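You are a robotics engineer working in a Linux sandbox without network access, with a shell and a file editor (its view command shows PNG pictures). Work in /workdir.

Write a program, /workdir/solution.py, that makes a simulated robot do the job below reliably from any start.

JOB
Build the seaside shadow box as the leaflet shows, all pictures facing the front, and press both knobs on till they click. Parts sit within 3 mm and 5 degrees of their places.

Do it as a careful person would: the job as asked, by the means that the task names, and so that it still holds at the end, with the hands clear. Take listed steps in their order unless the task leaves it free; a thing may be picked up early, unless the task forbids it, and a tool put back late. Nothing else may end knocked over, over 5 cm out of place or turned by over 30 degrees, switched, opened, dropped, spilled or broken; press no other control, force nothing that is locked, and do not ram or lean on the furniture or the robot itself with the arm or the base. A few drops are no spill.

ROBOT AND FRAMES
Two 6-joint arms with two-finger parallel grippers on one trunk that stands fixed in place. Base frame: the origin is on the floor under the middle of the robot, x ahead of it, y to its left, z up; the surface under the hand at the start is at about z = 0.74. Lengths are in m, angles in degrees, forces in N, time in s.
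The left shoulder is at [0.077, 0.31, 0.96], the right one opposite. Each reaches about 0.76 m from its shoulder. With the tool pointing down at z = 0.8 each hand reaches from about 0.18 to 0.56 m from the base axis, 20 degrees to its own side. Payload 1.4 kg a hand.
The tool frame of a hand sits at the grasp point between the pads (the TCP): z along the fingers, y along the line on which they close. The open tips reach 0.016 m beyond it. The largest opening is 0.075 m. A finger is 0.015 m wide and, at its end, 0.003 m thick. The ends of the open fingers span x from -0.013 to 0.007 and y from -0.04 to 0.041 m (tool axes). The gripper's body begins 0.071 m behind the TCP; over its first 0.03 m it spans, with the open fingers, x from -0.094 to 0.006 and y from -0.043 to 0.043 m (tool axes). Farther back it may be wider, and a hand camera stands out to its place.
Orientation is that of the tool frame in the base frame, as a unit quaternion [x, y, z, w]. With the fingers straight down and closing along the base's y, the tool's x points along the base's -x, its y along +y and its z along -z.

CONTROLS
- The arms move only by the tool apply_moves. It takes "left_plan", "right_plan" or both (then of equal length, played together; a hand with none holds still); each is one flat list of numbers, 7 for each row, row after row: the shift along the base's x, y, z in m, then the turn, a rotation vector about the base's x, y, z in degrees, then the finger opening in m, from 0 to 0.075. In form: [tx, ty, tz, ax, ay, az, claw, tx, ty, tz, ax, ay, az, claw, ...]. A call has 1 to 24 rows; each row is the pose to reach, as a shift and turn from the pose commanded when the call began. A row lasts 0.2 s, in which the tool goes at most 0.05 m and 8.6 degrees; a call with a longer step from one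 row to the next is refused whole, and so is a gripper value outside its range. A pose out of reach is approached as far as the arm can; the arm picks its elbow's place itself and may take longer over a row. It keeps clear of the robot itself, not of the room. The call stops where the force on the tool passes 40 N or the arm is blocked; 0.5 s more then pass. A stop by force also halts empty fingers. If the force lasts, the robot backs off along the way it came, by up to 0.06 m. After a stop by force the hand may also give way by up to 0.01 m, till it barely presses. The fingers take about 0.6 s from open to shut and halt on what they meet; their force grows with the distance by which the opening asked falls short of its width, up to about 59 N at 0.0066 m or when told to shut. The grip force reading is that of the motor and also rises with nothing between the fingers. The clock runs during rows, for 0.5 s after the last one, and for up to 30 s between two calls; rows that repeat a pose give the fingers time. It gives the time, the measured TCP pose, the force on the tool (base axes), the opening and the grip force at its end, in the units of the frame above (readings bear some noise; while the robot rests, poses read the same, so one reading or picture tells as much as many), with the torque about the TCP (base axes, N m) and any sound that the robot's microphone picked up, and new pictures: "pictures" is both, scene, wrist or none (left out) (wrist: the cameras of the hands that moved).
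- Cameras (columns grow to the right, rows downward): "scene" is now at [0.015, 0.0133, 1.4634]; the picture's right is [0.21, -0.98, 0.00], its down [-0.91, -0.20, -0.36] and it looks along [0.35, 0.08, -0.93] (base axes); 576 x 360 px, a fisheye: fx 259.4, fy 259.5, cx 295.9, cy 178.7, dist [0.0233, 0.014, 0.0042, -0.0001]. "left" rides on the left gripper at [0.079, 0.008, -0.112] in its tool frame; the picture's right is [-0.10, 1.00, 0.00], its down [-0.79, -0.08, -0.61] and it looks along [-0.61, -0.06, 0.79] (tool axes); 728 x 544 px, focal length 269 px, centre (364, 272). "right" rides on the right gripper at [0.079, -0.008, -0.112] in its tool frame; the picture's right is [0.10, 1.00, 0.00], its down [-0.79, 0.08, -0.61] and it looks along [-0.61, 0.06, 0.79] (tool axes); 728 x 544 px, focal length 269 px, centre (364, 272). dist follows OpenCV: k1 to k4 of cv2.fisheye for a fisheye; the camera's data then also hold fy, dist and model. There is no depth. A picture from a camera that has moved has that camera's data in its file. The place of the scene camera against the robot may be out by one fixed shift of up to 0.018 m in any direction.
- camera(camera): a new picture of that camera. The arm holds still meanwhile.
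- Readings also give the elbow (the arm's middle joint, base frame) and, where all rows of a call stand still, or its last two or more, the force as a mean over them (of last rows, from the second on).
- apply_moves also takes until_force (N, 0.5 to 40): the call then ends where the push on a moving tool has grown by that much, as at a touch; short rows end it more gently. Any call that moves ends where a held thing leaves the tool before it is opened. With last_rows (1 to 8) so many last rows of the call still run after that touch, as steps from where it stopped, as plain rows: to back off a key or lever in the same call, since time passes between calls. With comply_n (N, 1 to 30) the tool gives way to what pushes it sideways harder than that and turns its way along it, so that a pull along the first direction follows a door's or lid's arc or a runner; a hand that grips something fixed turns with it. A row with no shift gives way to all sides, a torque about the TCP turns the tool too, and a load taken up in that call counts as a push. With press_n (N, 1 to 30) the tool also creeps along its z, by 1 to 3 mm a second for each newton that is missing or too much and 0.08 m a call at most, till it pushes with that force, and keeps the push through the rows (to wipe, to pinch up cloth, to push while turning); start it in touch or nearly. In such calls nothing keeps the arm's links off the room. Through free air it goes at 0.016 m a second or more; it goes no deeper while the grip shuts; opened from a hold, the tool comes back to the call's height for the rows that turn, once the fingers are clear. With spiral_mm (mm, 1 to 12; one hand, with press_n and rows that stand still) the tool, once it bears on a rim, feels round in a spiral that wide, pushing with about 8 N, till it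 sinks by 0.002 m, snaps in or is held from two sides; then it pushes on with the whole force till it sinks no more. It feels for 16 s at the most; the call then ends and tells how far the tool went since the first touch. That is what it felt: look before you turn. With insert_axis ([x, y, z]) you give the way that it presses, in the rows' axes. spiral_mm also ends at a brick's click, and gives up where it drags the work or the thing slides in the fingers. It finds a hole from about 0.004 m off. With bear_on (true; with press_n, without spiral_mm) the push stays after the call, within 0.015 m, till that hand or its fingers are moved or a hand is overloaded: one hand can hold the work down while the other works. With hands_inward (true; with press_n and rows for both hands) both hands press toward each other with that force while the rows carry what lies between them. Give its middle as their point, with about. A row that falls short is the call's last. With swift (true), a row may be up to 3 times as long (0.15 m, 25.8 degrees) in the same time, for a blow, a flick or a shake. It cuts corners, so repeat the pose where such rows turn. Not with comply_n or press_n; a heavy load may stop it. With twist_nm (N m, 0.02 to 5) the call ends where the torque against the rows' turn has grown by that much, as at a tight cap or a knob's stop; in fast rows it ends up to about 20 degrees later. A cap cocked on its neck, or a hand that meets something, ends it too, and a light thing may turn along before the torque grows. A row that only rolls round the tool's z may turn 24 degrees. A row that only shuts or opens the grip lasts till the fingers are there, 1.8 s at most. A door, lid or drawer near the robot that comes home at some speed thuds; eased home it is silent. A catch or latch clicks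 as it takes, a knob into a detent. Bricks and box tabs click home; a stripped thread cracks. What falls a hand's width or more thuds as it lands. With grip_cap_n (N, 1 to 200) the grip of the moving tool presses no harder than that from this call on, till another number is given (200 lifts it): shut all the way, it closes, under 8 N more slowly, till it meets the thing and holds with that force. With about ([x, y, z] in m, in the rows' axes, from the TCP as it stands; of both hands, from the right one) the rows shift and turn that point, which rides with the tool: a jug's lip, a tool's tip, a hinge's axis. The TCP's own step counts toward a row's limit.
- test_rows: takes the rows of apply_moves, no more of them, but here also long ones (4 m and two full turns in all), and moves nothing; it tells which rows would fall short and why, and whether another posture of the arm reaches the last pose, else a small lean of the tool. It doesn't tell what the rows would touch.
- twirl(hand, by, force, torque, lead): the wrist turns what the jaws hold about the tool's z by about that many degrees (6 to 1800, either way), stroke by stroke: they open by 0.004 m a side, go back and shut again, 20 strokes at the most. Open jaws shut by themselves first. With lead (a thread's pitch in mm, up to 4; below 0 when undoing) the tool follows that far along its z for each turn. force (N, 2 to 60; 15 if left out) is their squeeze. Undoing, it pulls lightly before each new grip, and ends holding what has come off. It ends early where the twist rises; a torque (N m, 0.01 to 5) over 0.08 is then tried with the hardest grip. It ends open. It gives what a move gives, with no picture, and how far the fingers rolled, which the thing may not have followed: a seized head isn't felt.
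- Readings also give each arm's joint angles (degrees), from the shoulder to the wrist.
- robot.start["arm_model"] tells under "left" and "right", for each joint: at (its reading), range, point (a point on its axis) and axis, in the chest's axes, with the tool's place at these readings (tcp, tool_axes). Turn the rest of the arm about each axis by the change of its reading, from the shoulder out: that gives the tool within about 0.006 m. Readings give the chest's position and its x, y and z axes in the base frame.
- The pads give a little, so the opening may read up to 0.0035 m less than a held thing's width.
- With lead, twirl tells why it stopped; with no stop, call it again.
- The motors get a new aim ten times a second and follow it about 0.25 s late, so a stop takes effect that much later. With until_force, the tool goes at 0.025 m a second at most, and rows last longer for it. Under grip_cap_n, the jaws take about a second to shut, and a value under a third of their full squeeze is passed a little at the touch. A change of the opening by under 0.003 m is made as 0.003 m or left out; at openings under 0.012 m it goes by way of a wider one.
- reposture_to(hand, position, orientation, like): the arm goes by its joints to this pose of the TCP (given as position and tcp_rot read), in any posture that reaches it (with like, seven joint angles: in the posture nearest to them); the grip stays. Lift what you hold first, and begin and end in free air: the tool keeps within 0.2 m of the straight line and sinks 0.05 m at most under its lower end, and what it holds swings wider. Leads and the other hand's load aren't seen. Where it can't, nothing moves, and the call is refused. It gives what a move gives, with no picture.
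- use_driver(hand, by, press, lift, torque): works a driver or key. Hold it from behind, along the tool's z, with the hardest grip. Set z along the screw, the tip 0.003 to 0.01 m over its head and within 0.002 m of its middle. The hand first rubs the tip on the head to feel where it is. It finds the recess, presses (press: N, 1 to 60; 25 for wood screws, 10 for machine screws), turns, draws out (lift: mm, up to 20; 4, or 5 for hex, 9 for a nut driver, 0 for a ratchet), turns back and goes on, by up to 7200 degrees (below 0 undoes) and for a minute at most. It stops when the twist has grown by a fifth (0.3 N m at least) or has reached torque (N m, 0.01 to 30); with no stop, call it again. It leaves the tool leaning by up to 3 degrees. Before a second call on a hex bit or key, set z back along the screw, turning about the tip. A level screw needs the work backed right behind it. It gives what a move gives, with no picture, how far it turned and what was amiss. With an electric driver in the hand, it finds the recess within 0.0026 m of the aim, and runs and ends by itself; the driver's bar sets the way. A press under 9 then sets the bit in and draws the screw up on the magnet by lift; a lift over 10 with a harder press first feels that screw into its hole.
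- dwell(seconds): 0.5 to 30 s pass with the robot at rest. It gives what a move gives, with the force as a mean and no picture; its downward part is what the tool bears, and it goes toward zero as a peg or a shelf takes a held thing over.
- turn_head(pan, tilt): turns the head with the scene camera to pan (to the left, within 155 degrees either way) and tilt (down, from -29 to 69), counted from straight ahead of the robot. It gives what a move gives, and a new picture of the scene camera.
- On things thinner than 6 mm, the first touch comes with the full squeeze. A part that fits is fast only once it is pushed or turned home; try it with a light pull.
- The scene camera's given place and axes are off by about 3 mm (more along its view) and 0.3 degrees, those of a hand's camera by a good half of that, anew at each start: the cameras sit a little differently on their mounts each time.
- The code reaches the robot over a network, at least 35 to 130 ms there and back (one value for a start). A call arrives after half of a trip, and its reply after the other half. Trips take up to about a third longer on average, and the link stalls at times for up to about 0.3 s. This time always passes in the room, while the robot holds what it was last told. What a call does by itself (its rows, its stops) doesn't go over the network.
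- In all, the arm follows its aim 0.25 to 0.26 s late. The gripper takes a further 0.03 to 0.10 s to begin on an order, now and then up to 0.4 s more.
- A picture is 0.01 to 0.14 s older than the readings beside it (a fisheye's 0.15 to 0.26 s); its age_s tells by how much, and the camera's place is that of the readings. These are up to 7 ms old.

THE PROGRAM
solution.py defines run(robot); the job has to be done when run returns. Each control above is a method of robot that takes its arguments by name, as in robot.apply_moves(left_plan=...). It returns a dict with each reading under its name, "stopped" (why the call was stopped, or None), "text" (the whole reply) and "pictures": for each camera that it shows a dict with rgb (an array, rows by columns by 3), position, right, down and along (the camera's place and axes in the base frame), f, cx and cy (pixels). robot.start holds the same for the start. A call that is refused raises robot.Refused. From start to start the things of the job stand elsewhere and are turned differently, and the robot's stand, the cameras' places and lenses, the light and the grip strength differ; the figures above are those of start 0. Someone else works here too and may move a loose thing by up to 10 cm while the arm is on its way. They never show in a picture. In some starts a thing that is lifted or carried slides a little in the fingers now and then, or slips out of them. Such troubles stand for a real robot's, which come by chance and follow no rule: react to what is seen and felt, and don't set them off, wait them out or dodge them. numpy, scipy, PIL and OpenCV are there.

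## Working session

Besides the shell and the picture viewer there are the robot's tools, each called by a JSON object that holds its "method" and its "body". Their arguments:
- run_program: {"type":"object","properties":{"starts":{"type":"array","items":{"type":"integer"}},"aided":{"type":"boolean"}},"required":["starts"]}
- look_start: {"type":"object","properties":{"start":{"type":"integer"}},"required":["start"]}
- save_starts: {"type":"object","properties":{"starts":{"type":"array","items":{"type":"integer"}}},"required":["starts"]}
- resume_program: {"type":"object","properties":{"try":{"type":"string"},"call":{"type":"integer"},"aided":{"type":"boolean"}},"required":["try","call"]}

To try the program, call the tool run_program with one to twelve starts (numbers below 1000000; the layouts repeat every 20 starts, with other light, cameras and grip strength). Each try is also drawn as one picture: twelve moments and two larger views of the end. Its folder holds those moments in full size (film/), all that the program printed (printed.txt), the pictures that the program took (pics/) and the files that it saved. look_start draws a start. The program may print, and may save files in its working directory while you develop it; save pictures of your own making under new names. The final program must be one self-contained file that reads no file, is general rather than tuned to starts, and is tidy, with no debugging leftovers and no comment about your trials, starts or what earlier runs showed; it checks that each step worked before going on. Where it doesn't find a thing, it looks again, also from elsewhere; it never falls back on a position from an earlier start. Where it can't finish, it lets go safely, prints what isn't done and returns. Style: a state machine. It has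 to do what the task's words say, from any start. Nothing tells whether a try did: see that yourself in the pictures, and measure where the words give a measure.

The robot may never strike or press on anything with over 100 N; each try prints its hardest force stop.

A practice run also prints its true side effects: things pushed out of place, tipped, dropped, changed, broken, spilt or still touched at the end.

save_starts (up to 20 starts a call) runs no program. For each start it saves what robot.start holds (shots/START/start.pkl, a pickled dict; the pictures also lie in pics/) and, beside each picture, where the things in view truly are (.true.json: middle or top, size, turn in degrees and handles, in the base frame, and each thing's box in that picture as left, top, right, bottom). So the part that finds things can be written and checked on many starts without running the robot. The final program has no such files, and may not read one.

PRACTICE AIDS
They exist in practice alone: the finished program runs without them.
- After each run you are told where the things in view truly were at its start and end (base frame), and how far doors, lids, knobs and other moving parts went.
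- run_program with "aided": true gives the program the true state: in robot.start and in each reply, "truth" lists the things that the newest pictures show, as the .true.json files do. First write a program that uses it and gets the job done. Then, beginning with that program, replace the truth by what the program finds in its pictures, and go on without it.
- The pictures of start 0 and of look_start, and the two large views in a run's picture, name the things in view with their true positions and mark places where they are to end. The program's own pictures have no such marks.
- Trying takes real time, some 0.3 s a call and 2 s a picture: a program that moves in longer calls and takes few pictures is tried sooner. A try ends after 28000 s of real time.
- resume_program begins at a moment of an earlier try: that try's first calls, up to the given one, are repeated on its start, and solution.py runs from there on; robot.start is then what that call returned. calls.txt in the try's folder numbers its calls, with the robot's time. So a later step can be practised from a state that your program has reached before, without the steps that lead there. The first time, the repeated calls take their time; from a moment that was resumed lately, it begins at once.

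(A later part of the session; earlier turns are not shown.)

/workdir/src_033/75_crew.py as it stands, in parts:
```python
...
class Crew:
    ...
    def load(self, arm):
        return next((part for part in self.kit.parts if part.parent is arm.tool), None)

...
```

View /workdir/v/a.png

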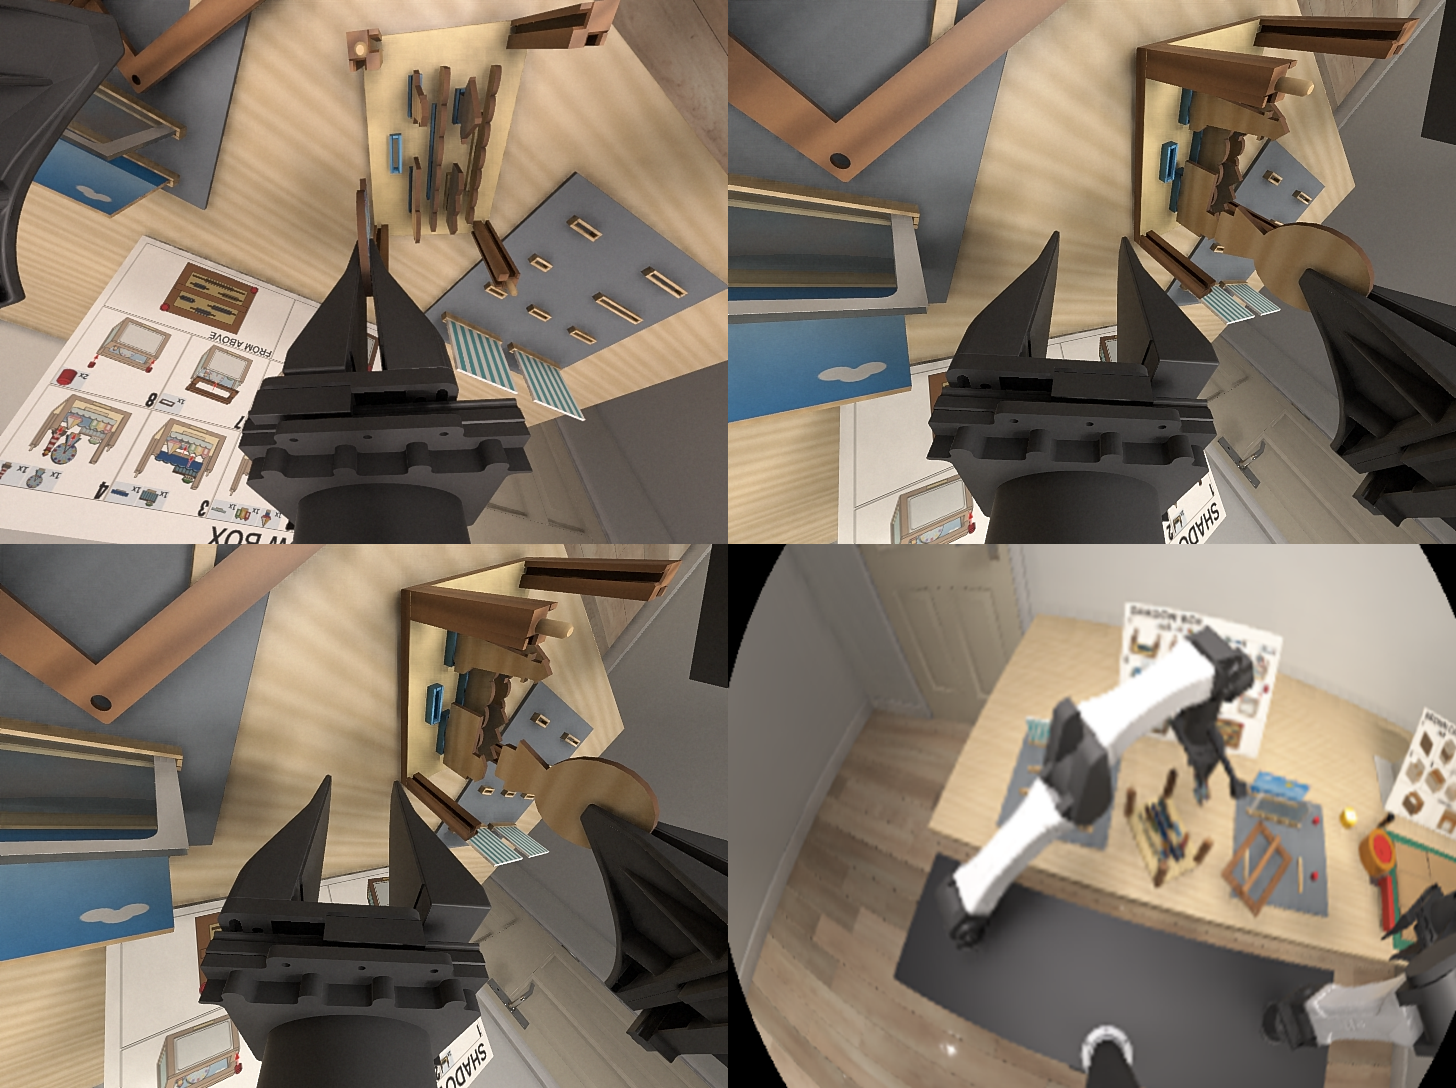

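```bash
cd /workdir && python3 -c "
import pickle,numpy as np
np.set_printoptions(precision=1,suppress=True,linewidth=200)
S=pickle.load(open('runs/033_start51/snaps.pkl','rb'))
D=S['drives']
for i,d in enumerate(D):
    if d['side']=='left' and d['goal'][2]<48 and d['goal'][0]>30:
        print(i,d['n'],d['free'],'goal',d['goal'],'cmd-goal',d['cmd']-d['goal'],'end-goal',d['end']-d['goal'],'sag',d['sag'])
"; cat src/15_chain.py
```

```text
127 18 True goal [ 58.5  48.6  42.2  85.1  87.9 -79. ] cmd-goal [ 0.2  0.7 -0.6  0.5  0.3 -0.1] end-goal [ 0.2 -0.1  0.7 -2.   0.3  0.3] sag [-0.  -0.1 -0.2  0.2  0.   0.1]
129 1 True goal [ 58.5  48.2  43.1  84.6  87.7 -79.2] cmd-goal [-0.1 -0.9 -0.4  0.8 -0.4 -0.2] end-goal [ 0.1 -0.3  1.1 -1.3  0.1  0.1] sag [-0.1 -0.1 -0.4  0.5 -0.1  0. ]
142 20 True goal [ 58.2  47.9  43.6  83.8  87.3 -79.5] cmd-goal [-0.1  0.6 -0.6  0.4 -0.2  0. ] end-goal [-0.2 -0.7  0.7 -0.9 -0.2 -0.3] sag [-0.1 -0.1 -0.2  0.1 -0.2 -0. ]
150 22 True goal [42.1 54.9 37.3 83.7 87.6 84.7] cmd-goal [ 0.1  0.7 -0.7  0.6  0.1 -0.1] end-goal [-0.   0.6 -1.2 -3.8  0.   0.2] sag [-0.  -0.  -0.3  0.3 -0.1  0.1]
152 1 True goal [42.  55.9 35.3 84.8 86.8 84.4] cmd-goal [-0.  -0.2 -0.   0.9 -0.4 -0.2] end-goal [-0.1  0.  -0.6 -4.4  0.   0. ] sag [-0.  -0.2 -0.   0.6 -0.1 -0. ]
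153 1 True goal [42.2 56.2 34.7 85.1 87.1 84.4] cmd-goal [ 0.1  0.5  0.2  1.2  0.2 -0. ] end-goal [-0.1  0.4  0.9 -4.9  0.  -0. ] sag [-0.  -0.2  0.1  0.9 -0.1 -0. ]
154 1 True goal [42.1 55.9 35.5 84.6 87.  84.3] cmd-goal [-0.  -1.  -0.1  1.5 -0.4 -0. ] end-goal [-0.1  0.1 -1.9 -4.7 -0.1 -0. ] sag [-0.  -0.3 -0.1  1.2 -0.1 -0. ]
157 34 True goal [42.1 54.6 37.2 83.9 87.5 84.5] cmd-goal [ 0.1  0.3 -0.2  1.5 -0.4  0.3] end-goal [-0.2 -0.8  1.  -3.1 -0.7  0.1] sag [-0.  -0.3  0.2  1.2 -0.2  0.1]
159 1 True goal [41.9 54.9 37.4 83.4 86.6 84.3] cmd-goal [ 0.1  0.6 -0.1  1.8 -0.2 -0.2] end-goal [-0.   0.   0.1 -3.1  0.1 -0.1] sag [ 0.  -0.1 -0.1  1.5  0.   0. ]
160 1 True goal [41.9 54.9 37.5 83.3 86.6 84.3] cmd-goal [ 0.1 -0.1 -0.1  2.1 -0.2  0. ] end-goal [-0.  -0.   0.1 -3.   0.1  0.1] sag [ 0.  -0.1 -0.1  1.8 -0.   0. ]
161 1 True goal [41.9 54.9 37.7 83.2 86.5 84.4] cmd-goal [ 0.1 -0.1 -0.1  2.4 -0.2  0. ] end-goal [-0.1  0.3  0.4 -2.5 -0.   0. ] sag [ 0.  -0.1 -0.1  2.1 -0.1  0. ]
176 15 True goal [42.  56.  35.6 84.5 86.9 84.4] cmd-goal [ 0.1  0.7 -0.7  0.7 -0.   0. ] end-goal [ 0.  -0.5  0.8 -4.4 -0.  -0. ] sag [ 0.   0.  -0.3  0.4 -0.  -0. ]
178 40 True goal [ 52.8  61.1  35.8  83.2  86.9 -84.8] cmd-goal [ 0.2  0.9 -0.1  1.   0.  -0.2] end-goal [-0.1  0.7  0.4 -2.3  0.   0. ] sag [ 0.   0.2 -0.5  0.7 -0.  -0. ]
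179 1 True goal [ 53.   61.5  34.6  84.   87.  -85.1] cmd-goal [ 0.3 -0.  -1.   1.3  0.2 -0. ] end-goal [ 0.1  0.1 -1.1 -3.6  0.1  0.2] sag [ 0.1 -0.  -0.6  1.  -0.  -0. ]
180 1 True goal [ 53.   62.   33.5  84.7  87.1 -84.9] cmd-goal [ 0.1  0.7 -0.3  1.6 -0.1 -0. ] end-goal [-0.  -0.5  1.5 -4.4 -0.1  0. ] sag [ 0.1 -0.  -0.3  1.3 -0.1 -0. ]
181 1 True goal [ 53.   61.3  35.   83.7  86.9 -85. ] cmd-goal [ 0.1 -0.6 -0.6  1.9 -0.1 -0.2] end-goal [ 0.  -0.   0.1 -3.7  0.  -0.2] sag [ 0.1  0.1 -0.6  1.6 -0.1 -0. ]
182 1 True goal [ 53.   61.3  35.1  83.6  87.1 -85. ] cmd-goal [ 0.1  0.1 -0.6  2.2  0.1  0.2] end-goal [-0.1 -0.3  0.7 -3.4 -0.2 -0.1] sag [ 0.1  0.1 -0.6  1.9 -0.1  0. ]
183 5 True goal [ 53.   61.   42.1  77.2  87.  -85. ] cmd-goal [ 0.1  0.9 -0.5  1.9  0.2  0.2] end-goal [ 0.  -0.8  1.9  0.4 -0.   0.2] sag [ 0.1  0.2 -0.8  2.2  0.   0.1]
184 1 True goal [ 52.8  60.3  43.8  75.9  86.8 -85.2] cmd-goal [ 0.1  0.4 -1.1  1.8  0.  -0.1] end-goal [ 0.2  0.1 -0.   1.1  0.2  0.1] sag [ 0.1  0.4 -1.1  2.1  0.   0. ]
185 1 True goal [ 53.   60.4  43.8  75.9  87.3 -85.1] cmd-goal [ 0.1  0.4 -1.1  1.5  0.2 -0. ] end-goal [ 0.1 -0.1  0.1  0.7 -0.1 -0.1] sag [ 0.1  0.4 -1.1  1.8  0.  -0. ]
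186 1 True goal [ 52.8  60.3  43.9  75.8  86.9 -85.2] cmd-goal [-0.1  0.4 -1.1  1.3 -0.2 -0. ] end-goal [ 0.1  0.1 -0.6  1.   0.2  0.1] sag [ 0.1  0.4 -1.1  1.6  0.  -0. ]
187 1 True goal [ 52.9  60.7  43.2  76.3  87.  -85.1] cmd-goal [ 0.   1.2 -0.9  1.  -0.  -0. ] end-goal [ 0.1 -0.   0.3  0.1  0.  -0. ] sag [ 0.   0.4 -0.9  1.3 -0.  -0. ]
188 1 True goal [ 53.   60.7  43.5  76.   87.3 -85.1] cmd-goal [ 0.   0.5 -0.9  0.9  0.2 -0. ] end-goal [-0.   0.  -0.2  0.6 -0.  -0. ] sag [ 0.   0.5 -0.9  1.2 -0.  -0. ]
189 1 True goal [ 52.9  60.7  43.3  76.2  87.2 -85.1] cmd-goal [ 0.   0.5 -0.9  0.8 -0.2 -0. ] end-goal [ 0.  -0.1  0.1  0.3 -0.1 -0.1] sag [ 0.   0.5 -0.9  1.1  0.  -0. ]
190 1 False goal [ 52.9  60.5  44.4  75.2  87.2 -85.1] cmd-goal [ 0.   0.5 -0.9  1.   0.  -0. ] end-goal [ 0.   0.1 -0.   0.1  0.   0. ] sag [ 0.   0.5 -0.9  1.   0.  -0. ]
# ---------------------------------------------------------------------------
# Arm kinematics
# ---------------------------------------------------------------------------
JOINTS = [0, 1, 3, 4, 5, 6]


def spins(axis, radians):
    """Rotation matrices about one axis, one for each angle."""
    K = cross_matrix(axis)
    radians = np.asarray(radians)[..., None, None]
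    return np.eye(3) + np.sin(radians) * K + (1 - np.cos(radians)) * (K @ K)


def swing(axis, a, b):
    """The angle about the axis, in radians, that takes direction a toward direction b."""
    return np.arctan2(np.cross(a, b) @ axis, (a * b).sum(-1) - (a @ axis) * (b @ axis))


class Chain:
    """One arm: a swivel, three parallel hinges, and a wrist whose two axes meet."""

    def __init__(self, start, side):
        model, chest = start["arm_model"][side], pose(start["chest position"], np.array(start["chest axes"]).T)
        self.rest, self.limits = np.array(model["at"])[JOINTS], np.array(model["range"])[JOINTS]
        self.points = apply(chest, model["point"])[JOINTS]
        self.axes = np.array(model["axis"])[JOINTS] @ chest[:3, :3].T
        self.axes /= np.linalg.norm(self.axes, axis=1)[:, None]
        self.tool = chest @ pose(model["tcp"], Rotation.from_matrix(np.array(model["tool_axes"]).T).as_matrix())
        self.wrist = self.points[5] + self.axes[5] * ((self.points[4] - self.points[5]) @ self.axes[5])

    def forward(self, angles):
        """The tool's pose, each joint's place, and the tool's step (own frame) for a radian of each joint."""
        T, places, axes = np.eye(4), [], []
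        for point, axis, angle in zip(self.points, self.axes, np.radians(angles - self.rest)):
            places.append(apply(T, point))
            axes.append(T[:3, :3] @ axis)
            R = rotation(axis * angle)
            T = T @ pose(point - R @ point, R)
        T, places, axes = T @ self.tool, np.array(places), np.array(axes)
        return T, places, np.vstack([(np.cross(axes, T[:3, 3] - places) @ T[:3, :3]).T, (axes @ T[:3, :3]).T])

    def to_wrist(self, poses):
        """The way from the swivel to the wrist, at tool poses."""
        return poses[..., :3, :3] @ apply(inverse(self.tool), self.wrist) + poses[..., :3, 3] - self.points[0]

    def radius(self, poses):
        """How far the wrist is from the swivel's axis, near which the arm cannot be steered."""
        return np.linalg.norm(self.to_wrist(poses)[..., :2], axis=-1)

    def solve(self, poses, offsets=0.0):
        """Joint angles (less offsets) for tool poses, and the degrees to spare (below 0: out of reach)."""
        poses = np.asarray(poses)
        swivel, hinge, _, _, bend, roll = self.axes
        base, shoulder, elbow, knuckle = self.points[:4]
        wrist = self.to_wrist(poses)
        first = swing(swivel, self.wrist - base, wrist)
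        back = spins(swivel, -first)
        rest = back @ poses[..., :3, :3] @ self.tool[:3, :3].T
        pointing = rest @ roll
        a, b = hinge @ roll, hinge @ np.cross(bend, roll)
        fifth = np.sign(b) * (np.arcsin(np.clip(pointing @ hinge, -1, 1)) - np.arcsin(a))
        pitch = swing(hinge, spins(bend, fifth) @ roll, pointing)
        sixth = swing(roll, bend, spins(bend, -fifth) @ spins(hinge, -pitch) @ rest @ bend)
        span = (back @ wrist[..., None])[..., 0] + base - spins(hinge, pitch) @ (self.wrist - knuckle) - shoulder
        upper, fore = elbow - shoulder, knuckle - elbow
        sizes = np.linalg.norm(upper), np.linalg.norm(fore)
        cosine = ((span ** 2).sum(-1) - sizes[0] ** 2 - sizes[1] ** 2) / (2 * sizes[0] * sizes[1])
        third = np.arccos(np.clip(cosine, -1, 1)) - swing(hinge, upper, fore)
        second = swing(hinge, upper + spins(hinge, third) @ fore, span)
        angles = np.stack([first, second, third, pitch - second - third, fifth, sixth], -1)
        middle = self.limits.mean(1)
        angles = middle + wrap(self.rest + np.degrees(angles) - offsets - middle)
        spare = np.minimum(angles - self.limits[:, 0], self.limits[:, 1] - angles).min(-1)
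        return angles, np.minimum(spare, np.minimum((0.97 - cosine) * 100, (self.radius(poses) - 0.13) * 200))
```

```bash
cd /workdir && python3 -c "
import pickle,numpy as np,glob
np.set_printoptions(precision=1,suppress=True,linewidth=200)
rows=[]
for f in sorted(glob.glob('runs/0[23]*/snaps.pkl')):
    try: S=pickle.load(open(f,'rb'))
    except Exception as e: continue
    if 'drives' not in S or not S.get('states'): continue
    if not rows: print(np.array(S['start']['arm_model']['left']['range']))
    th=S['states'][-1]['things']; offs=[t['offsets'] for t in th if 'offsets' in t]
    for d in S['drives']:
        o=offs[0 if d['side']=='left' else 1]
        if d['free']: rows.append((f[5:16],d['side'],d['goal'],d['end'],d['cmd'],o))
print(len(rows))
import collections
B=collections.defaultdict(list)
for n,s,g,e,c,o in rows:
    if g[3]>72: B[(int(g[3]//3*3),int((g[5]+180)//45*45-180))].append(e[3]-g[3])
for k in sorted(B): print(k,len(B[k]),'%.1f %.1f'%(np.median(B[k]),np.min(B[k])))
for n,s,g,e,c,o in rows:
    if g[3]>70 and e[3]-g[3]<-1.5: print(n,s,g,e-g,'true4 %.1f'%(e[3]+o[3]),o)
" | cut -c1-200 | head -120
```

```text
[[-148.  173.]
 [ -88.  118.]
 [   0.    0.]
 [   2.  175.]
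 [ -88.   88.]
 [   2.  178.]
 [-118.  118.]]
10302
(72, -135) 46 -0.0 -0.8
(72, -90) 59 0.0 -0.7
(72, -45) 79 -0.0 -1.0
(72, 0) 71 -0.0 -0.8
(72, 45) 80 -0.1 -1.1
(72, 90) 68 -0.1 -1.1
(75, -135) 59 0.0 -1.0
(75, -90) 48 0.1 -1.5
(75, -45) 250 -0.0 -1.3
(75, 0) 95 -0.0 -0.9
(75, 45) 50 -0.3 -1.9
(75, 90) 24 -0.3 -0.9
(78, -135) 13 -0.1 -1.2
(78, -90) 27 -0.2 -1.2
(78, -45) 75 -0.1 -1.9
(78, 0) 132 -0.1 -3.1
(78, 45) 36 -0.0 -0.8
(78, 90) 18 -0.1 -0.5
(81, -135) 18 -0.2 -1.5
(81, -90) 53 -0.1 -3.7
(81, -45) 7 -0.1 -0.6
(81, 0) 32 -0.0 -1.2
(81, 45) 35 -0.6 -5.1
(81, 90) 22 -0.1 -0.6
(84, -135) 1 0.2 0.2
(84, -90) 32 -0.2 -4.4
(84, -45) 6 0.2 -0.8
(84, 0) 4 0.0 -2.9
(84, 45) 32 -0.2 -6.9
(84, 90) 16 -0.3 -2.1
(87, -90) 3 -1.1 -2.1
(87, 45) 1 0.0 0.0
(87, 90) 4 -4.3 -4.6
021_start6/ left [50.9 57.8 35.6 82.6 90.7 52.5] [-0.1  0.2 -0.  -1.6 -0.1 -0.4] true4 85.9 [-0.3  0.6 -0.7  4.9 -0.7 -2.4]
021_start6/ left [50.8 59.  33.3 84.  90.5 52.3] [-0.1 -0.4  0.3 -3.2  0.1  0.1] true4 85.7 [-0.3  0.6 -0.7  4.9 -0.7 -2.4]
021_start6/ left [48.4 53.7 31.2 82.6 99.1 49.7] [-0.1 -0.3  0.6 -1.6  0.  -0.1] true4 85.9 [-0.3  0.6 -0.7  4.9 -0.7 -2.4]
021_start6/ right [27.2 49.6 52.4 75.2 87.1 88.8] [ 0.2 -1.1  1.8 -1.9 -0.2 -0.2] true4 76.9 [ 0.4  0.  -0.4  3.6  2.4 -0.6]
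024_start9/ left [40.2 55.  39.9 83.9 91.5 84.5] [ 0.1 -1.5  2.9 -1.6 -0.2  0.2] true4 83.4 [-0.4 -0.   0.4  1.1 -1.3 -0.3]
026_start19 left [  3.1  54.7  48.9  75.8  73.5 -82.6] [-0.  -1.   1.8 -1.5  0.1  0.1] true4 73.1 [ 0.5 -0.   0.4 -1.2  1.5 -3.3]
026_start29 right [ 62.   52.4  47.7  70.9 103.1 -98.2] [-0.   1.4  0.9 -1.6 -1.6 -0.2] true4 72.2 [-0.1  0.2  0.1  2.9  1.   2.1]
026_start31 left [ 57.5  51.6  40.1  83.9  87.7 -80.3] [ 0.   0.7 -1.5 -1.7  0.1  0.1] true4 86.7 [ 0.9  0.  -0.   4.4  2.9 -3.6]
026_start31 left [ 57.3  52.1  38.1  85.6  87.4 -80.6] [-0.1 -0.7  1.2 -3.6  0.  -0.2] true4 86.4 [ 0.9  0.  -0.   4.4  2.9 -3.6]
026_start31 left [41.4 58.8 34.7 82.5 87.3 83.7] [-0.1 -0.2  1.1 -2.8  0.1  0.3] true4 84.2 [ 0.9  0.  -0.   4.4  2.9 -3.6]
026_start31 left [41.4 60.8 30.7 84.5 86.7 83.3] [-0.1 -0.4  0.5 -6.9  0.1  0.2] true4 82.0 [ 0.9  0.  -0.   4.4  2.9 -3.6]
026_start31 left [41.3 60.4 31.1 84.2 86.6 83.3] [-0.1  0.2 -0.5 -6.5  0.1  0. ] true4 82.2 [ 0.9  0.  -0.   4.4  2.9 -3.6]
026_start31 left [41.2 60.6 30.6 84.6 86.5 83.3] [-0.   0.1  1.1 -6.4  0.1  0. ] true4 82.7 [ 0.9  0.  -0.   4.4  2.9 -3.6]
026_start31 left [41.2 60.  32.6 83.1 86.6 83.5] [-0.1 -0.4  0.9 -5.1 -0.1 -0.1] true4 82.5 [ 0.9  0.  -0.   4.4  2.9 -3.6]
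026_start37 right [-54.4  -2.2 104.7  79.1  91.   -3.6] [-0.3 -1.2  1.2 -1.9 -0.7  0.1] true4 76.1 [-0.3  0.1 -0.1 -1.2 -0.6  3.9]
026_start37 right [43.9 37.9 71.9 71.1 89.5 99.6] [ 0.4 -2.5  3.2 -3.2  0.7  0.2] true4 66.8 [-0.3  0.1 -0.1 -1.2 -0.6  3.9]
026_start37 right [43.8 38.6 72.  71.  89.4 99.3] [ 0.2 -1.4  2.2 -2.2  0.7 -0.1] true4 67.6 [-0.3  0.1 -0.1 -1.2 -0.6  3.9]
027_start47 right [  1.8  14.9 107.4  85.   85.1  10.2] [-0.2  1.   0.4 -2.9  0.2 -0.3] true4 79.7 [ 0.1 -0.2  0.3 -2.4  0.4 -0.3]
027_start47 right [-52.9  -0.  102.9  80.1  89.5   2.6] [ 1.1 -0.1  1.5 -3.1  0.3  0.9] true4 74.6 [ 0.1 -0.2  0.3 -2.4  0.4 -0.3]
027_start47 right [-53.1   0.  102.3  80.5  89.6   2.2] [ 0.5 -1.2  0.9 -1.6 -2.3  0.4] true4 76.6 [ 0.1 -0.2  0.3 -2.4  0.4 -0.3]
027_start55 left [ 44.1  56.6  37.1  87.5 106.1 105.6] [-0.1 -0.1 -0.2 -4.6 -0.1  0.2] true4 86.3 [-0.3 -0.1  0.6  3.4 -1.6 -0.4]
027_start55 left [ 44.1  56.5  36.9  87.6 106.  105.6] [ 0.   0.1  0.5 -4.6 -0.   0. ] true4 86.4 [-0.3 -0.1  0.6  3.4 -1.6 -0.4]
027_start55 left [ 44.1  56.4  37.4  87.2 106.  105.6] [-0.   0.2 -0.3 -4.1  0.1  0.1] true4 86.6 [-0.3 -0.1  0.6  3.4 -1.6 -0.4]
027_start55 left [ 44.2  55.   40.   85.7 106.4 105.5] [-0.1  0.2 -0.3 -2.1 -0.1 -0.3] true4 87.0 [-0.3 -0.1  0.6  3.4 -1.6 -0.4]
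033_start49 left [ 57.6  53.8  36.3  89.4  91.3 -78.4] [ 0.   0.1  0.  -2.1  0.1 -0.1] true4 88.3 [-0.2 -0.   0.5  1.1 -1.4  0.1]
033_start51 left [ 58.5  48.6  42.2  85.1  87.9 -79. ] [ 0.2 -0.1  0.7 -2.   0.3  0.3] true4 87.6 [ 0.9 -0.   0.1  4.5  2.9 -3.8]
033_start51 left [42.1 54.9 37.3 83.7 87.6 84.7] [-0.   0.6 -1.2 -3.8  0.   0.2] true4 84.4 [ 0.9 -0.   0.1  4.5  2.9 -3.8]
033_start51 left [42.  55.9 35.3 84.8 86.8 84.4] [-0.1  0.  -0.6 -4.4  0.   0. ] true4 84.8 [ 0.9 -0.   0.1  4.5  2.9 -3.8]
033_start51 left [42.2 56.2 34.7 85.1 87.1 84.4] [-0.1  0.4  0.9 -4.9  0.  -0. ] true4 84.8 [ 0.9 -0.   0.1  4.5  2.9 -3.8]
033_start51 left [42.1 55.9 35.5 84.6 87.  84.3] [-0.1  0.1 -1.9 -4.7 -0.1 -0. ] true4 84.3 [ 0.9 -0.   0.1  4.5  2.9 -3.8]
033_start51 left [42.1 54.6 37.2 83.9 87.5 84.5] [-0.2 -0.8  1.  -3.1 -0.7  0.1] true4 85.2 [ 0.9 -0.   0.1  4.5  2.9 -3.8]
033_start51 left [41.9 54.9 37.4 83.4 86.6 84.3] [-0.   0.   0.1 -3.1  0.1 -0.1] true4 84.8 [ 0.9 -0.   0.1  4.5  2.9 -3.8]
033_start51 left [41.9 54.9 37.5 83.3 86.6 84.3] [-0.  -0.   0.1 -3.   0.1  0.1] true4 84.8 [ 0.9 -0.   0.1  4.5  2.9 -3.8]
033_start51 left [41.9 54.9 37.7 83.2 86.5 84.4] [-0.1  0.3  0.4 -2.5 -0.   0. ] true4 85.1 [ 0.9 -0.   0.1  4.5  2.9 -3.8]
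033_start51 left [42.  56.  35.6 84.5 86.9 84.4] [ 0.  -0.5  0.8 -4.4 -0.  -0. ] true4 84.6 [ 0.9 -0.   0.1  4.5  2.9 -3.8]
033_start51 left [ 52.8  61.1  35.8  83.2  86.9 -84.8] [-0.1  0.7  0.4 -2.3  0.   0. ] true4 85.3 [ 0.9 -0.   0.1  4.5  2.9 -3.8]
033_start51 left [ 53.   61.5  34.6  84.   87.  -85.1] [ 0.1  0.1 -1.1 -3.6  0.1  0.2] true4 84.9 [ 0.9 -0.   0.1  4.5  2.9 -3.8]
033_start51 left [ 53.   62.   33.5  84.7  87.1 -84.9] [-0.  -0.5  1.5 -4.4 -0.1  0. ] true4 84.7 [ 0.9 -0.   0.1  4.5  2.9 -3.8]
033_start51 left [ 53.   61.3  35.   83.7  86.9 -85. ] [ 0.  -0.   0.1 -3.7  0.  -0.2] true4 84.5 [ 0.9 -0.   0.1  4.5  2.9 -3.8]
033_start51 left [ 53.   61.3  35.1  83.6  87.1 -85. ] [-0.1 -0.3  0.7 -3.4 -0.2 -0.1] true4 84.7 [ 0.9 -0.   0.1  4.5  2.9 -3.8]
```

```bash
cd /workdir && cat src/70_plan.py; cat dev/pl.py
```

```text
# ---------------------------------------------------------------------------
# Planning: grips, where the box should stand, and how to drag it there
# ---------------------------------------------------------------------------
TABLE = Mesh().block((100, 1200), (-900, 900), (640, TABLE_Z / MM), TABLE_COLOUR), np.eye(4)
DECK_EDGE = 0.165  # the trunk's deck overhangs the table up to here
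TRUNK = (Mesh().block((-100, DECK_EDGE / MM), (-480, 480), (795, 862), CHARCOAL)
         .block((-60, 50), (-50, 50), (860, 1500), CHARCOAL).block((0, 120), (240, 360), (860, 1020), CHARCOAL)
         .block((0, 120), (-360, -240), (860, 1020), CHARCOAL), np.eye(4))
NEIGHBOURS = Mesh().block((190, 500), (-140, 200), (0, 110), WHITE)
PICK_GAP, RELEASE_GAP, BRUSH = 18 * MM, 8.5 * MM, 3 * MM


def strain(clearance, spare, least=2.0):
    """The cost of a pose with so much clearance and so many degrees to spare; infinite if they are too few."""
    feasible = (np.asarray(clearance) > 1.5 * MM) & (spare > least)
    return np.where(feasible, 0.012 / np.maximum(clearance, MM) + 20 / np.maximum(spare, 1), np.inf)


def level_poses(x, y, yaw):
    """Poses on the table for arrays of places and headings."""
    x, y, yaw = np.broadcast_arrays(x, y, yaw)
    poses = np.zeros(x.shape + (4, 4))
    poses[..., :3, :3] = spins(np.array([0, 0, 1.0]), np.radians(yaw))
    poses[..., 3] = np.stack([x, y, np.full(x.shape, TABLE_Z), np.ones(x.shape)], -1)
    return poses


def levelled(T):
    return level_poses(T[0, 3], T[1, 3], heading(T))


def with_load(part, held):
    """Probes of the hand and of a part that it holds at a pose."""
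    return np.vstack([hand_probes(part.thickness), np.c_[apply(held, part.skin[:, :3]), part.skin[:, 3]]])


def way_in(part, tool, obstacles, held):
    """The clearance on the way down to a tool pose that seats a part, and the height at which that way starts."""
    probes, hand = with_load(part, held), hand_probes(part.thickness + RELEASE_GAP)
    height = part.entry + 0.014
    while height < 0.14 and obstacles.clearance(shift(z=height) @ tool, probes) < 0.014:
        height += 0.007
    return min(obstacles.clearance(shift(z=z) @ tool, hand) for z in np.arange(0, height, 0.02)), height


def apart(first, second):
    """The least gap between two sets of balls."""
    return (np.linalg.norm(first[:, None, :3] - second[:, :3], axis=2) - first[:, 3:] - second[:, 3]).min()


def camera_ring():
    """Poses all round the origin from which a hand's camera sees it clear of the fingers, and how awkward each is."""
    inward = pose(matrix=np.array([[0, 0, -1], [-1, 0, 0], [0, 1, 0.0]]))
    places = [turn("z", azimuth) @ turn("y", -elevation) @ shift(x=distance) @ inward for azimuth in range(0, 360, 15)
              for elevation in (25, 35, 45, 55, 65, 77) for distance in (0.22, 0.27, 0.32, 0.39)]
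    aims = list(itertools.product((0, 30, -30, 60, -60), (0, 27, -27)))
    turned = [turn("z", roll) @ turn("y", pan) @ turn("x", -13 if pan else -19) for roll, pan in aims]
    costs = np.tile(np.abs(aims) @ (1 / 150, 1 / 60), len(places))
    return (np.array(places)[:, None] @ turned).reshape(-1, 4, 4), costs


RING, RING_COSTS = camera_ring()


class Floor:
    """How far each place on the table is from the things that stand on it."""
    CELL, CORNER = 0.004, np.array([0.0, -0.9])

    def __init__(self, items, front):
        free = np.ones((450, 250), np.uint8)
        for mesh, T in items:
            corners = (apply(T, mesh.packed().corners)[:, :2] - self.CORNER) / self.CELL
            cv2.fillConvexPoly(free, cv2.convexHull(np.rint(corners).astype(np.int32)), 0)
        free[:, :int(front / self.CELL)] = 0
        inside = cv2.distanceTransform(1 - free, cv2.DIST_L2, 5)
        self.field = (cv2.distanceTransform(free, cv2.DIST_L2, 5) - inside) * self.CELL

    def clearance(self, thing, poses):
        """The gap round the thing's footprint at each pose."""
        ring = thing.mesh.footprint()[:, :2]
        outline = np.vstack([np.linspace(a, b, 10, endpoint=False) for a, b in zip(ring, np.roll(ring, 1, 0))])
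        points = outline @ np.swapaxes(poses[..., :2, :2], -1, -2) + poses[..., None, :2, 3]
        cells = np.clip(np.rint((points - self.CORNER) / self.CELL).astype(int), 0, (249, 449))
        return self.field[cells[..., 1], cells[..., 0]].min(-1)


class Planner:
    """Chooses poses that are within reach and clear of the room."""

    def __init__(self, kit, arms):
        self.kit, self.arms, self.seatings, self.homes = kit, arms, {}, {}

    def obstacles(self, arm=None, without=()):
        """What a hand has to keep clear of; with an arm given, the other arm too."""
        items = [thing.item() for thing in self.kit.things() if thing not in without] + [TABLE, TRUNK]
        if self.homes:
            items.append((NEIGHBOURS, self.homes[self.kit.boards["right"]]))
        for other in self.arms.values():
            if arm is not None and other is not arm:
                items += other.items() + other.links()
        return Obstacles(items)

    def front(self):
        """How near to the robot the box may come: the table's edge lies a little before the boards."""
        return max(0.18, np.mean([apply(home, (0, -0.14, 0))[0] for home in self.homes.values()]) - 0.055)

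    def floor(self, mover):
        riders = self.kit.with_riders(mover)
        items = [thing.item() for thing in self.kit.things() if thing not in riders]
        return Floor(items, self.front() if mover is self.kit.box else 0)

    def opening(self, part, tool, lift):
        """The opening that leaves the most room on both sides of the fingers, on their way up from a part."""
        obstacles = self.obstacles(without=[part])

        def tightness(extra):
            hand = hand_probes(part.thickness + extra)
            outside = min(obstacles.clearance(shift(z=z) @ tool, hand) for z in np.linspace(0, lift, 4))
            return 2 / extra + 1 / max(outside, 0.1 * MM)

        return part.thickness + min((RELEASE_GAP, 12 * MM, PICK_GAP, 24 * MM), key=tightness)

    def pick_options(self, part, least=2.0, move=np.eye(4), grips=None):
        """For each grip, the cost of taking the part (moved, if a move is given), the grip to use, and the lift."""
        arm, obstacles, options = self.arms[part.side], self.obstacles(without=[part]), []
        if part.parent is arm.tool:
            return [(0.0, inverse(part.local), 0.0)]
        shut, narrow, wide = (hand_probes(part.thickness + extra) for extra in (0, RELEASE_GAP, PICK_GAP))

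        def cost_of(tools, spare):
            """Where there is little room the fingers open less, and beside a loose part they may brush a thing."""
            inner = obstacles.clearance(tools[0], shut)
            room = min(inner, *(obstacles.clearance(tool, wide) for tool in tools))
            if room > 6 * MM:
                return strain(room, spare)
            room = min(inner, *(obstacles.clearance(tool, narrow) for tool in tools))
            return min(2 + strain(room, spare), 12 + strain(room + BRUSH * (part.parent is None), spare))

        usable = {option[0] for option in self.seating(part)} if grips is None else range(len(grips))
        for number, (grip, awkward) in enumerate(grips or part.grips):
            lift = max(part.height - apply(grip, PINCH)[2], part.depth) + 0.016
            best = np.inf, grip, lift
            for turned in part.turns * (number in usable):
                tools = [shift(z=z) @ part.pose() @ turned @ grip for z in (0, lift / 2, lift)]
                spare = arm.solve(move @ tools)[1].min()
                if spare > least:
                    best = min(best, (awkward + cost_of(tools, spare), turned @ grip, lift), key=by_first)
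            options.append(best)
        return options

    def pick_costs(self, part, least=2.0, move=np.eye(4)):
        return np.array([cost for cost, _, _ in self.pick_options(part, least, move)])

    def seating(self, part):
        """For each grip and turn of the part: its number, the tool's poses in the box (down and up), and the clearance.

        A part in the hand has just the one grip, which may brush what is round it.
        """
        held = part.parent is self.arms[part.side].tool
        if held or part not in self.seatings:
            earlier = self.kit.parts[:self.kit.parts.index(part)]
            obstacles = Obstacles([(self.kit.box.mesh, np.eye(4))] + [(other.mesh, other.seat) for other in earlier])
            grips, options = [inverse(part.local)] if held else [grip for grip, _ in part.grips], []
            for (number, grip), turned in itertools.product(enumerate(grips), part.turns):
                tool = part.seat @ turned @ grip
                clearance, height = way_in(part, tool, obstacles, inverse(grip))
                if clearance + BRUSH * held > 1.5 * MM:
                    options.append((number, np.array([tool, shift(z=height) @ tool]), clearance + BRUSH * held))
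            if held:
                return options
            self.seatings[part] = options
        return self.seatings[part]

    def build_costs(self, part, picks, boxes, least):
        """The cost of building the part in, for each grip (rows) and each pose of the box (columns).

        Every way of seating it is tried for the last pose, only the best ones for the rest.
        """
        costs = np.full((len(picks), len(boxes)), np.inf)
        options = sorted(self.seating(part), key=lambda option: picks[option[0]] + 0.012 / option[2])
        least = np.broadcast_to(least, len(boxes))
        for rank, (number, tools, clearance) in enumerate(options):
            if np.isfinite(picks[number]):
                some = slice(0 if rank < 48 else -1, None)
                spare = self.arms[part.side].solve(boxes[some, None] @ tools)[1].min(1)
                cost = picks[number] + strain(clearance, spare, least[some])
                costs[number, some] = np.minimum(costs[number, some], cost)
        return costs

    def seat_option(self, part, held, brush=0.0):
        """The cost, the seat in the box and the height to start from, for a part held at a pose in the hand."""
        arm, obstacles, best = self.arms[part.side], self.obstacles(without=[part]), (np.inf, part.seat, 0)
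        for turned in part.turns:
            tool = self.kit.box.pose() @ part.seat @ turned @ inverse(held)
            if arm.solve(tool)[1] > 1:
                clearance, height = way_in(part, tool, obstacles, held)
                cost = strain(clearance + brush, arm.solve([tool, shift(z=height) @ tool])[1].min(), 1)
                best = min(best, (cost, part.seat @ turned, height), key=by_first)
        return best

    def grip_for(self, part):
        """The best (grip, lift) with which the part can be both taken and built in as things stand, or None."""
        options = self.pick_options(part)
        costs = self.build_costs(part, [cost for cost, _, _ in options], self.kit.box.pose()[None], 3)[:, 0]
        for brush, number in itertools.product((0, BRUSH), np.argsort(costs)[:min(np.isfinite(costs).sum(), 16)]):
            _, grip, lift = options[number]
            if np.isfinite(self.seat_option(part, inverse(grip), brush)[0]):
                return grip, lift
        return None

    def box_goal(self, parts, inertia=None):
        """A new pose of the box at which as many as can be of the next parts go in with ease, or None.

        With inertia the present pose competes too, by that much cheaper, and None is given if it wins.
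        """
        box, here = self.kit.box, self.kit.box.pose()
        middle = np.mean([home[1, 3] for home in self.homes.values()])
        x, y, yaw = (values.ravel() for values in np.meshgrid(
            self.front() + np.arange(0.07, 0.27, 0.01), middle + np.arange(-0.16, 0.17, 0.02), np.arange(0, 360, 7.5)))
        boxes = level_poses(x, y, yaw)
        room, behind = self.floor(box).clearance(box, boxes), Floor([self.kit.leaflet.item()], 0).clearance(box, boxes)
        effort = np.abs(wrap(yaw - heading(here))) / 60 + 8 * np.hypot(x - here[0, 3], y - here[1, 3])
        free = (room > 0.012) & (behind > 0.035) & (effort > 0.1)
        boxes, total = boxes[free], (effort + 0.06 / np.clip(room, MM, 0.05))[free]
        least = np.full(len(boxes), 4.5)
        if inertia is not None:
            boxes, total, least = np.vstack([boxes, [here]]), np.r_[total, -inertia], np.r_[least, 3]
        for part in parts:
            picks = self.pick_costs(part)
            if np.isinf(picks.min()):
                picks = [3 * awkward for _, awkward in part.grips]
            costs = self.build_costs(part, picks, boxes, least).min(0)
            served = np.isfinite(costs)
            if not served.any():
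                if part is parts[0]:
                    return None
                break
            boxes, total, least = boxes[served], (total + 0.4 * costs)[served], least[served]
        goal = boxes[total.argmin()]
        return None if np.array_equal(goal, here) else goal

    def board_goal(self, board, parts):
        """The nearest pose of a board at which its next part, and if can be the rest, are in easy reach; or None."""
        parts = [part for part in parts if part is parts[0] or part.parent is board]
        room = 0.1 + apply(inverse(self.homes[board]), board.pose()[:3, 3])[1]
        if self.kit.lies_on(board, parts[0].pose()[:3, 3]):
            for wanted, least, pull in itertools.product((parts, parts[:1]), (11, 7), np.arange(0.02, room, 0.01)):
                goal = board.pose() @ shift(y=-pull)
                move = goal @ inverse(board.pose())
                if all(np.isfinite(self.pick_costs(part, least, move).min()) for part in wanted):
                    return goal
        return None

    def track(self, thing, goal):
        """Level poses along which the thing slides to a goal with room around it."""
        start, floor = thing.pose(), self.floor(thing)
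        a, b, arc = start[:2, 3], goal[:2, 3], wrap(heading(goal) - heading(start))
        offsets = np.stack(np.meshgrid(*[np.arange(-0.12, 0.121, 0.02)] * 2), -1).reshape(-1, 2)
        vias, shares, best = (a + b) / 2 + offsets, np.linspace(0, 3, 37), (np.inf, None)
        ends = floor.clearance(thing, np.array([start, goal]))
        needed = np.minimum(0.025, np.minimum(ends[0] + 0.015 * shares, ends[1] + 0.015 * shares[::-1]) - 0.004)
        pull = np.interp(shares, range(4), (0, 1, 1, 0))[:, None]
        places = np.where(shares[:, None] < 1.5, a, b) * (1 - pull) + vias[:, None] * pull
        for first, second in ((0.5, 0.5), (0.25, 0.75), (0, 1), (0, 0.5), (0.5, 1), (0, 0), (1, 1)):
            yaws = heading(start) + arc * np.interp(shares, range(4), (0, first, second, 1))
            poses = level_poses(places[..., 0], places[..., 1], yaws)
            costs = (np.linalg.norm(vias - a, axis=1) + np.linalg.norm(vias - b, axis=1) + 0.1 * np.hypot(*offsets.T)
                     + 20 * np.maximum(needed - floor.clearance(thing, poses), 0).max(1))
            best = min(best, (costs.min(), poses[costs.argmin()]), key=by_first)
        return best[1]

    def haul(self, thing, track):
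        """How to drag a thing along as much of a track as can be: arm, grip, thickness, and number of poses."""
        free = [arm for arm in self.arms.values() if arm.opening > 0]
        riders = self.kit.with_riders(thing)
        holds = [(place, thickness, None, 0) for place, thickness in self.kit.handles[thing]]
        holds += [(part.local @ at(x, 0, 70), part.thickness, part, 4) for part in riders[1:]
                  if part.depth == HOLDER_DEPTH * MM for x in (0, 22, -22)]
        if self.kit.lid in riders and thing is self.kit.box:
            holds.append((self.kit.lid.local @ at(0, 0, 15), self.kit.lid.thickness, self.kit.lid, 8))
        room, best = self.obstacles(without=riders), (np.inf, None)
        for place, thickness, rider, extra in holds:
            own = Obstacles([other.item() for other in riders if other is not rider])
            hand = hand_probes(thickness + PICK_GAP)
            for (grip, awkward), arm in itertools.product(grips_at(place, leans=(0, 20, -20)), free):
                angles, spare = arm.solve(track @ grip)
                spare = np.minimum.accumulate(np.minimum(spare, arm.solve(shift(z=0.035) @ track @ grip)[1]))
                smooth = np.cumprod(np.abs(np.diff(angles, axis=0, prepend=angles[:1])).max(1) < 60) > 0
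                count = int(((spare > 3) & smooth).sum())
                if count > 3 and 2 * (len(track) - count) < best[0]:
                    clearance = min([own.clearance(shift(z=z) @ thing.pose() @ grip, hand) for z in (0, 0.02)]
                                    + [room.clearance(T @ grip, hand) - 0.004 for T in track[:count:4]])
                    cost = 2 * (len(track) - count) + extra + awkward + strain(clearance, spare[count - 1])
                    best = min(best, (cost, (arm, grip, thickness, count)), key=by_first)
        return best[1]

    def viewpoints(self, arm, point, costs, company):
        """Tool poses, the best first, from which a hand's camera sees a point and its arm keeps off some balls.

        costs tells how much each place of the camera's ring is disliked.
        """
        tools = shift(*point) @ RING @ inverse(arm.camera.local)
        angles, spare = arm.solve(tools)
        costs = np.where(spare > 6, costs + RING_COSTS + 4 / np.maximum(spare, 6), np.inf)
        sights = point + np.linspace(0.2, 0.9, 8)[:, None, None] * RING[:, :3, 3]
        hidden = Obstacles([TRUNK]).distances(sights.reshape(-1, 3)).min(0).reshape(len(sights), -1).min(0) < 0.025
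        costs, obstacles, hand, used = costs + 3 * hidden, self.obstacles(), hand_probes(arm.opening), set()
        for k in np.argsort(costs)[:np.isfinite(costs).sum()]:
            place = tuple(RING[k, :3, 3].round(3))
            if place not in used and obstacles.clearance(tools[k], hand) > 0.035:
                if apart(arm.balls(angles[k]), company) > 0.06:
                    used.add(place)
                    yield tools[k]

    def overlooks(self, arm, place, distance=0.32, steepness=0.9):
        """Tool poses for a look down on a place, from about a distance and a sine of elevation."""
        distances = np.linalg.norm(RING[:, :3, 3], axis=1)
        costs = np.abs(distances - distance) / 0.05 + np.abs(RING[:, 2, 3] / distances - steepness) / 0.1
        other = next(other for other in self.arms.values() if other is not arm)
        return self.viewpoints(arm, np.add(place, (0, 0, 0.03)), costs, other.balls(other.joints.angles))

    def lookouts(self, arm, holder, part, seated):
        """Tool poses, the best first, from which a free hand's camera sees the face of a plate in the other hand.

        It is to be seen where it is, and also with the holder's tool at the pose that seats it.
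        """
        tools = holder.pose(), seated
        company = np.vstack([holder.balls(angles) for angles in holder.solve(tools)[0]])
        scenery = [thing.item() for thing in self.kit.things() if thing is not part] + holder.links() + [TRUNK]
        point = np.mean([apply(tool @ part.local, (0, 0, part.height / 2)) for tool in tools], 0)
        places = RING[:, :3, 3]
        facing = -places @ part.pose()[:3, 1] / (places ** 2).sum(1)
        costs = -2 * np.maximum(facing, -0.8 * facing) - 4 * np.minimum(arm.outward * places[:, 1], 0.05)

        def merit(tool):
            camera, areas = tool @ arm.camera.local, []
            for held in tools:
                items = [(part.mesh, held @ part.local), *hand_items(held, holder.width), *hand_items(tool, arm.width)]
                areas.append((render(items + scenery, camera, arm.lens.scaled(0.4), 1)[1] == 0).sum())
            return (areas[0] + 0.5 * areas[1]) * (1 if (camera[:3, 3] - point) @ part.pose()[:3, 1] < 0 else 0.7)

        found = [(merit(tool), tool) for tool in itertools.islice(self.viewpoints(arm, point, costs, company), 8)]
        if apart(arm.balls(arm.joints.angles), company) > 0.05:
            found.append((1.4 * merit(arm.pose()), arm.pose()))
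        return [tool for merit, tool in sorted(found, key=lambda pair: -pair[0]) if merit > 0]


exec(open('/workdir/dev/load.py').read())
class R: pass
def setup(s):
    rb=R();rb.start=shot(s);belief=Belief();arms={k:Arm(rb,belief,k) for k in('left','right')};kit=Kit(belief)
    T={}
    for t in truth(s):T.setdefault(t['name'],[]).append(t)
    def lp(t,z=0.74): return shift(t['centre'][0],t['centre'][1],z)@turn('z',t['yaw'])
    kit.box.local=lp(T['shadow box frame'][0])
    kit.boards['left'].local=lp(T['big wheel cutout'][0])@at(-15,-10);kit.boards['right'].local=lp(T['sky panel'][0])@at(30,-115)
    kit.lid.local=lp(T['top frame'][0],T['top frame'][0]['centre'][2]-0.014)
    for k,t in zip(kit.knobs,T['corner knob']):k.local=lp(t,0.747)
    b=kit.box.local;mid=(kit.boards['left'].local+kit.boards['right'].local)/2
    kit.leaflet.local=shift(max(mid[0,3]+0.18,b[0,3]+0.11),mid[1,3],0.74)@turn('z',-90)
    kit.unknown=[]
    pl=Planner(kit,arms);pl.homes={b:b.pose() for b in kit.boards.values()}
    for a,sg in zip(arms.values(),(1,-1)):
        g=shift(0.186,0.48*sg,0.99)@turn('z',55*sg)@DOWN;a.joints.read(g)
    return kit,arms,pl
def fmt(T): return '(%.2f,%.2f,%.0f)'%(T[0,3],T[1,3],heading(T))
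def drag(pl,thing,goal):
    for k in range(4):
        tr=pl.track(thing,goal);h=pl.haul(thing,tr)
        if not h: print(' NOHAUL',end='');return
        print(' [%s %s t%.0f n%d room%.0f]'%(thing.name[:3],h[0].side[0],h[2]*1000,h[3],pl.floor(thing).clearance(thing,tr).min()*1000),end='')
        thing.local=tr[h[3]-1]
        if h[3]==len(tr):break
    print('->'+fmt(thing.local),end='')
if __name__=='__main__':
  LOOK=len(sys.argv)>2
  for s in map(int,sys.argv[1].split(',')):
    t0=time.time();kit,arms,pl=setup(s);print('==',s,fmt(kit.box.local),end=' ')
    stand=np.eye(4);shifts=0
    for i,part in enumerate(kit.parts):
        for it in range(7):
            g=None
            if shifts<5 and not within(kit.box.pose(),stand,0.015,8):
                stand=kit.box.pose();t1=time.time();goal=pl.box_goal(kit.parts[i:],3+2*shifts+len(kit.with_riders(kit.box)));print(' ARR%.0fs'%(time.time()-t1),end='')
                if goal is not None: shifts+=1;drag(pl,kit.box,goal)
                continue
            if np.isinf(pl.pick_costs(part,6.5).min()):
                g=pl.board_goal(part.board,kit.parts[i:])
                if g is not None:
                    print(' pull%.0f'%(gap(g,part.board.local)[0]*1000),end='')
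                    for p in (kit.lid,*kit.knobs):
                        if part.side=='right':kit.belief.attach(p,part.board)
                    drag(pl,part.board,g);continue
                print(' NOPULL',end='')
            g=pl.grip_for(part)
            if g:break
            goal=pl.box_goal(kit.parts[i:])
            if goal is None: print(' NOGOAL',part.name,end='');break
            drag(pl,kit.box,goal)
        if isinstance(g,tuple):
            G=g[0];c=pl.seat_option(part,inverse(G))
            tool=kit.box.pose()@c[1]@G;print(' %s(%.0f,%.0f,s%.0f,o%.0f/%.0f)'%(part.name[:3],apply(G,PINCH)[0]*1000,np.degrees(np.arcsin(G[2,0])),arms[part.side].solve([tool,shift(z=c[2])@tool])[1].min(),(pl.opening(part,part.pose()@G,g[1])-part.thickness)*1000,(pl.opening(part,tool,g[1])-part.thickness)*1000),end='')
            if part.thickness<0.005 and LOOK:
                a=arms[part.side];o=[x for x in arms.values() if x is not a][0];keep=a.joints.reading;part.parent,part.local=a.tool,inverse(G);a.width,a.opening=0.003,0
                seated=kit.box.pose()@c[1]@G;hv=max([z for z in np.arange(c[2],0.1325-c[1][2,3],0.005) if a.solve(shift(z=z)@seated)[1]>4],default=c[2])
                a.joints.read(shift(z=hv)@seated);t1=time.time();L=pl.lookouts(o,a,part,seated)
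                if L:
                    moved=gap(L[0],o.pose())[0]>1e-4;o.joints.read(L[0]);v=o.camera.pose()[:3,3]-apply(part.pose(),(0,0,part.height/2));d=np.linalg.norm(v)
                    print('{%s f%.2f d%.2f n%d}'%('M' if moved else '',-v@part.pose()[:3,1]/d,d,len(L)),end='')
                else: print('{NOLOOK}',end='')
                a.joints.read(keep);a.width=a.opening=0.022
        else: print(' FAIL',part.name,end='')
        part.parent,part.local=kit.box,part.seat
    print(' %.0fs'%(time.time()-t0))
```

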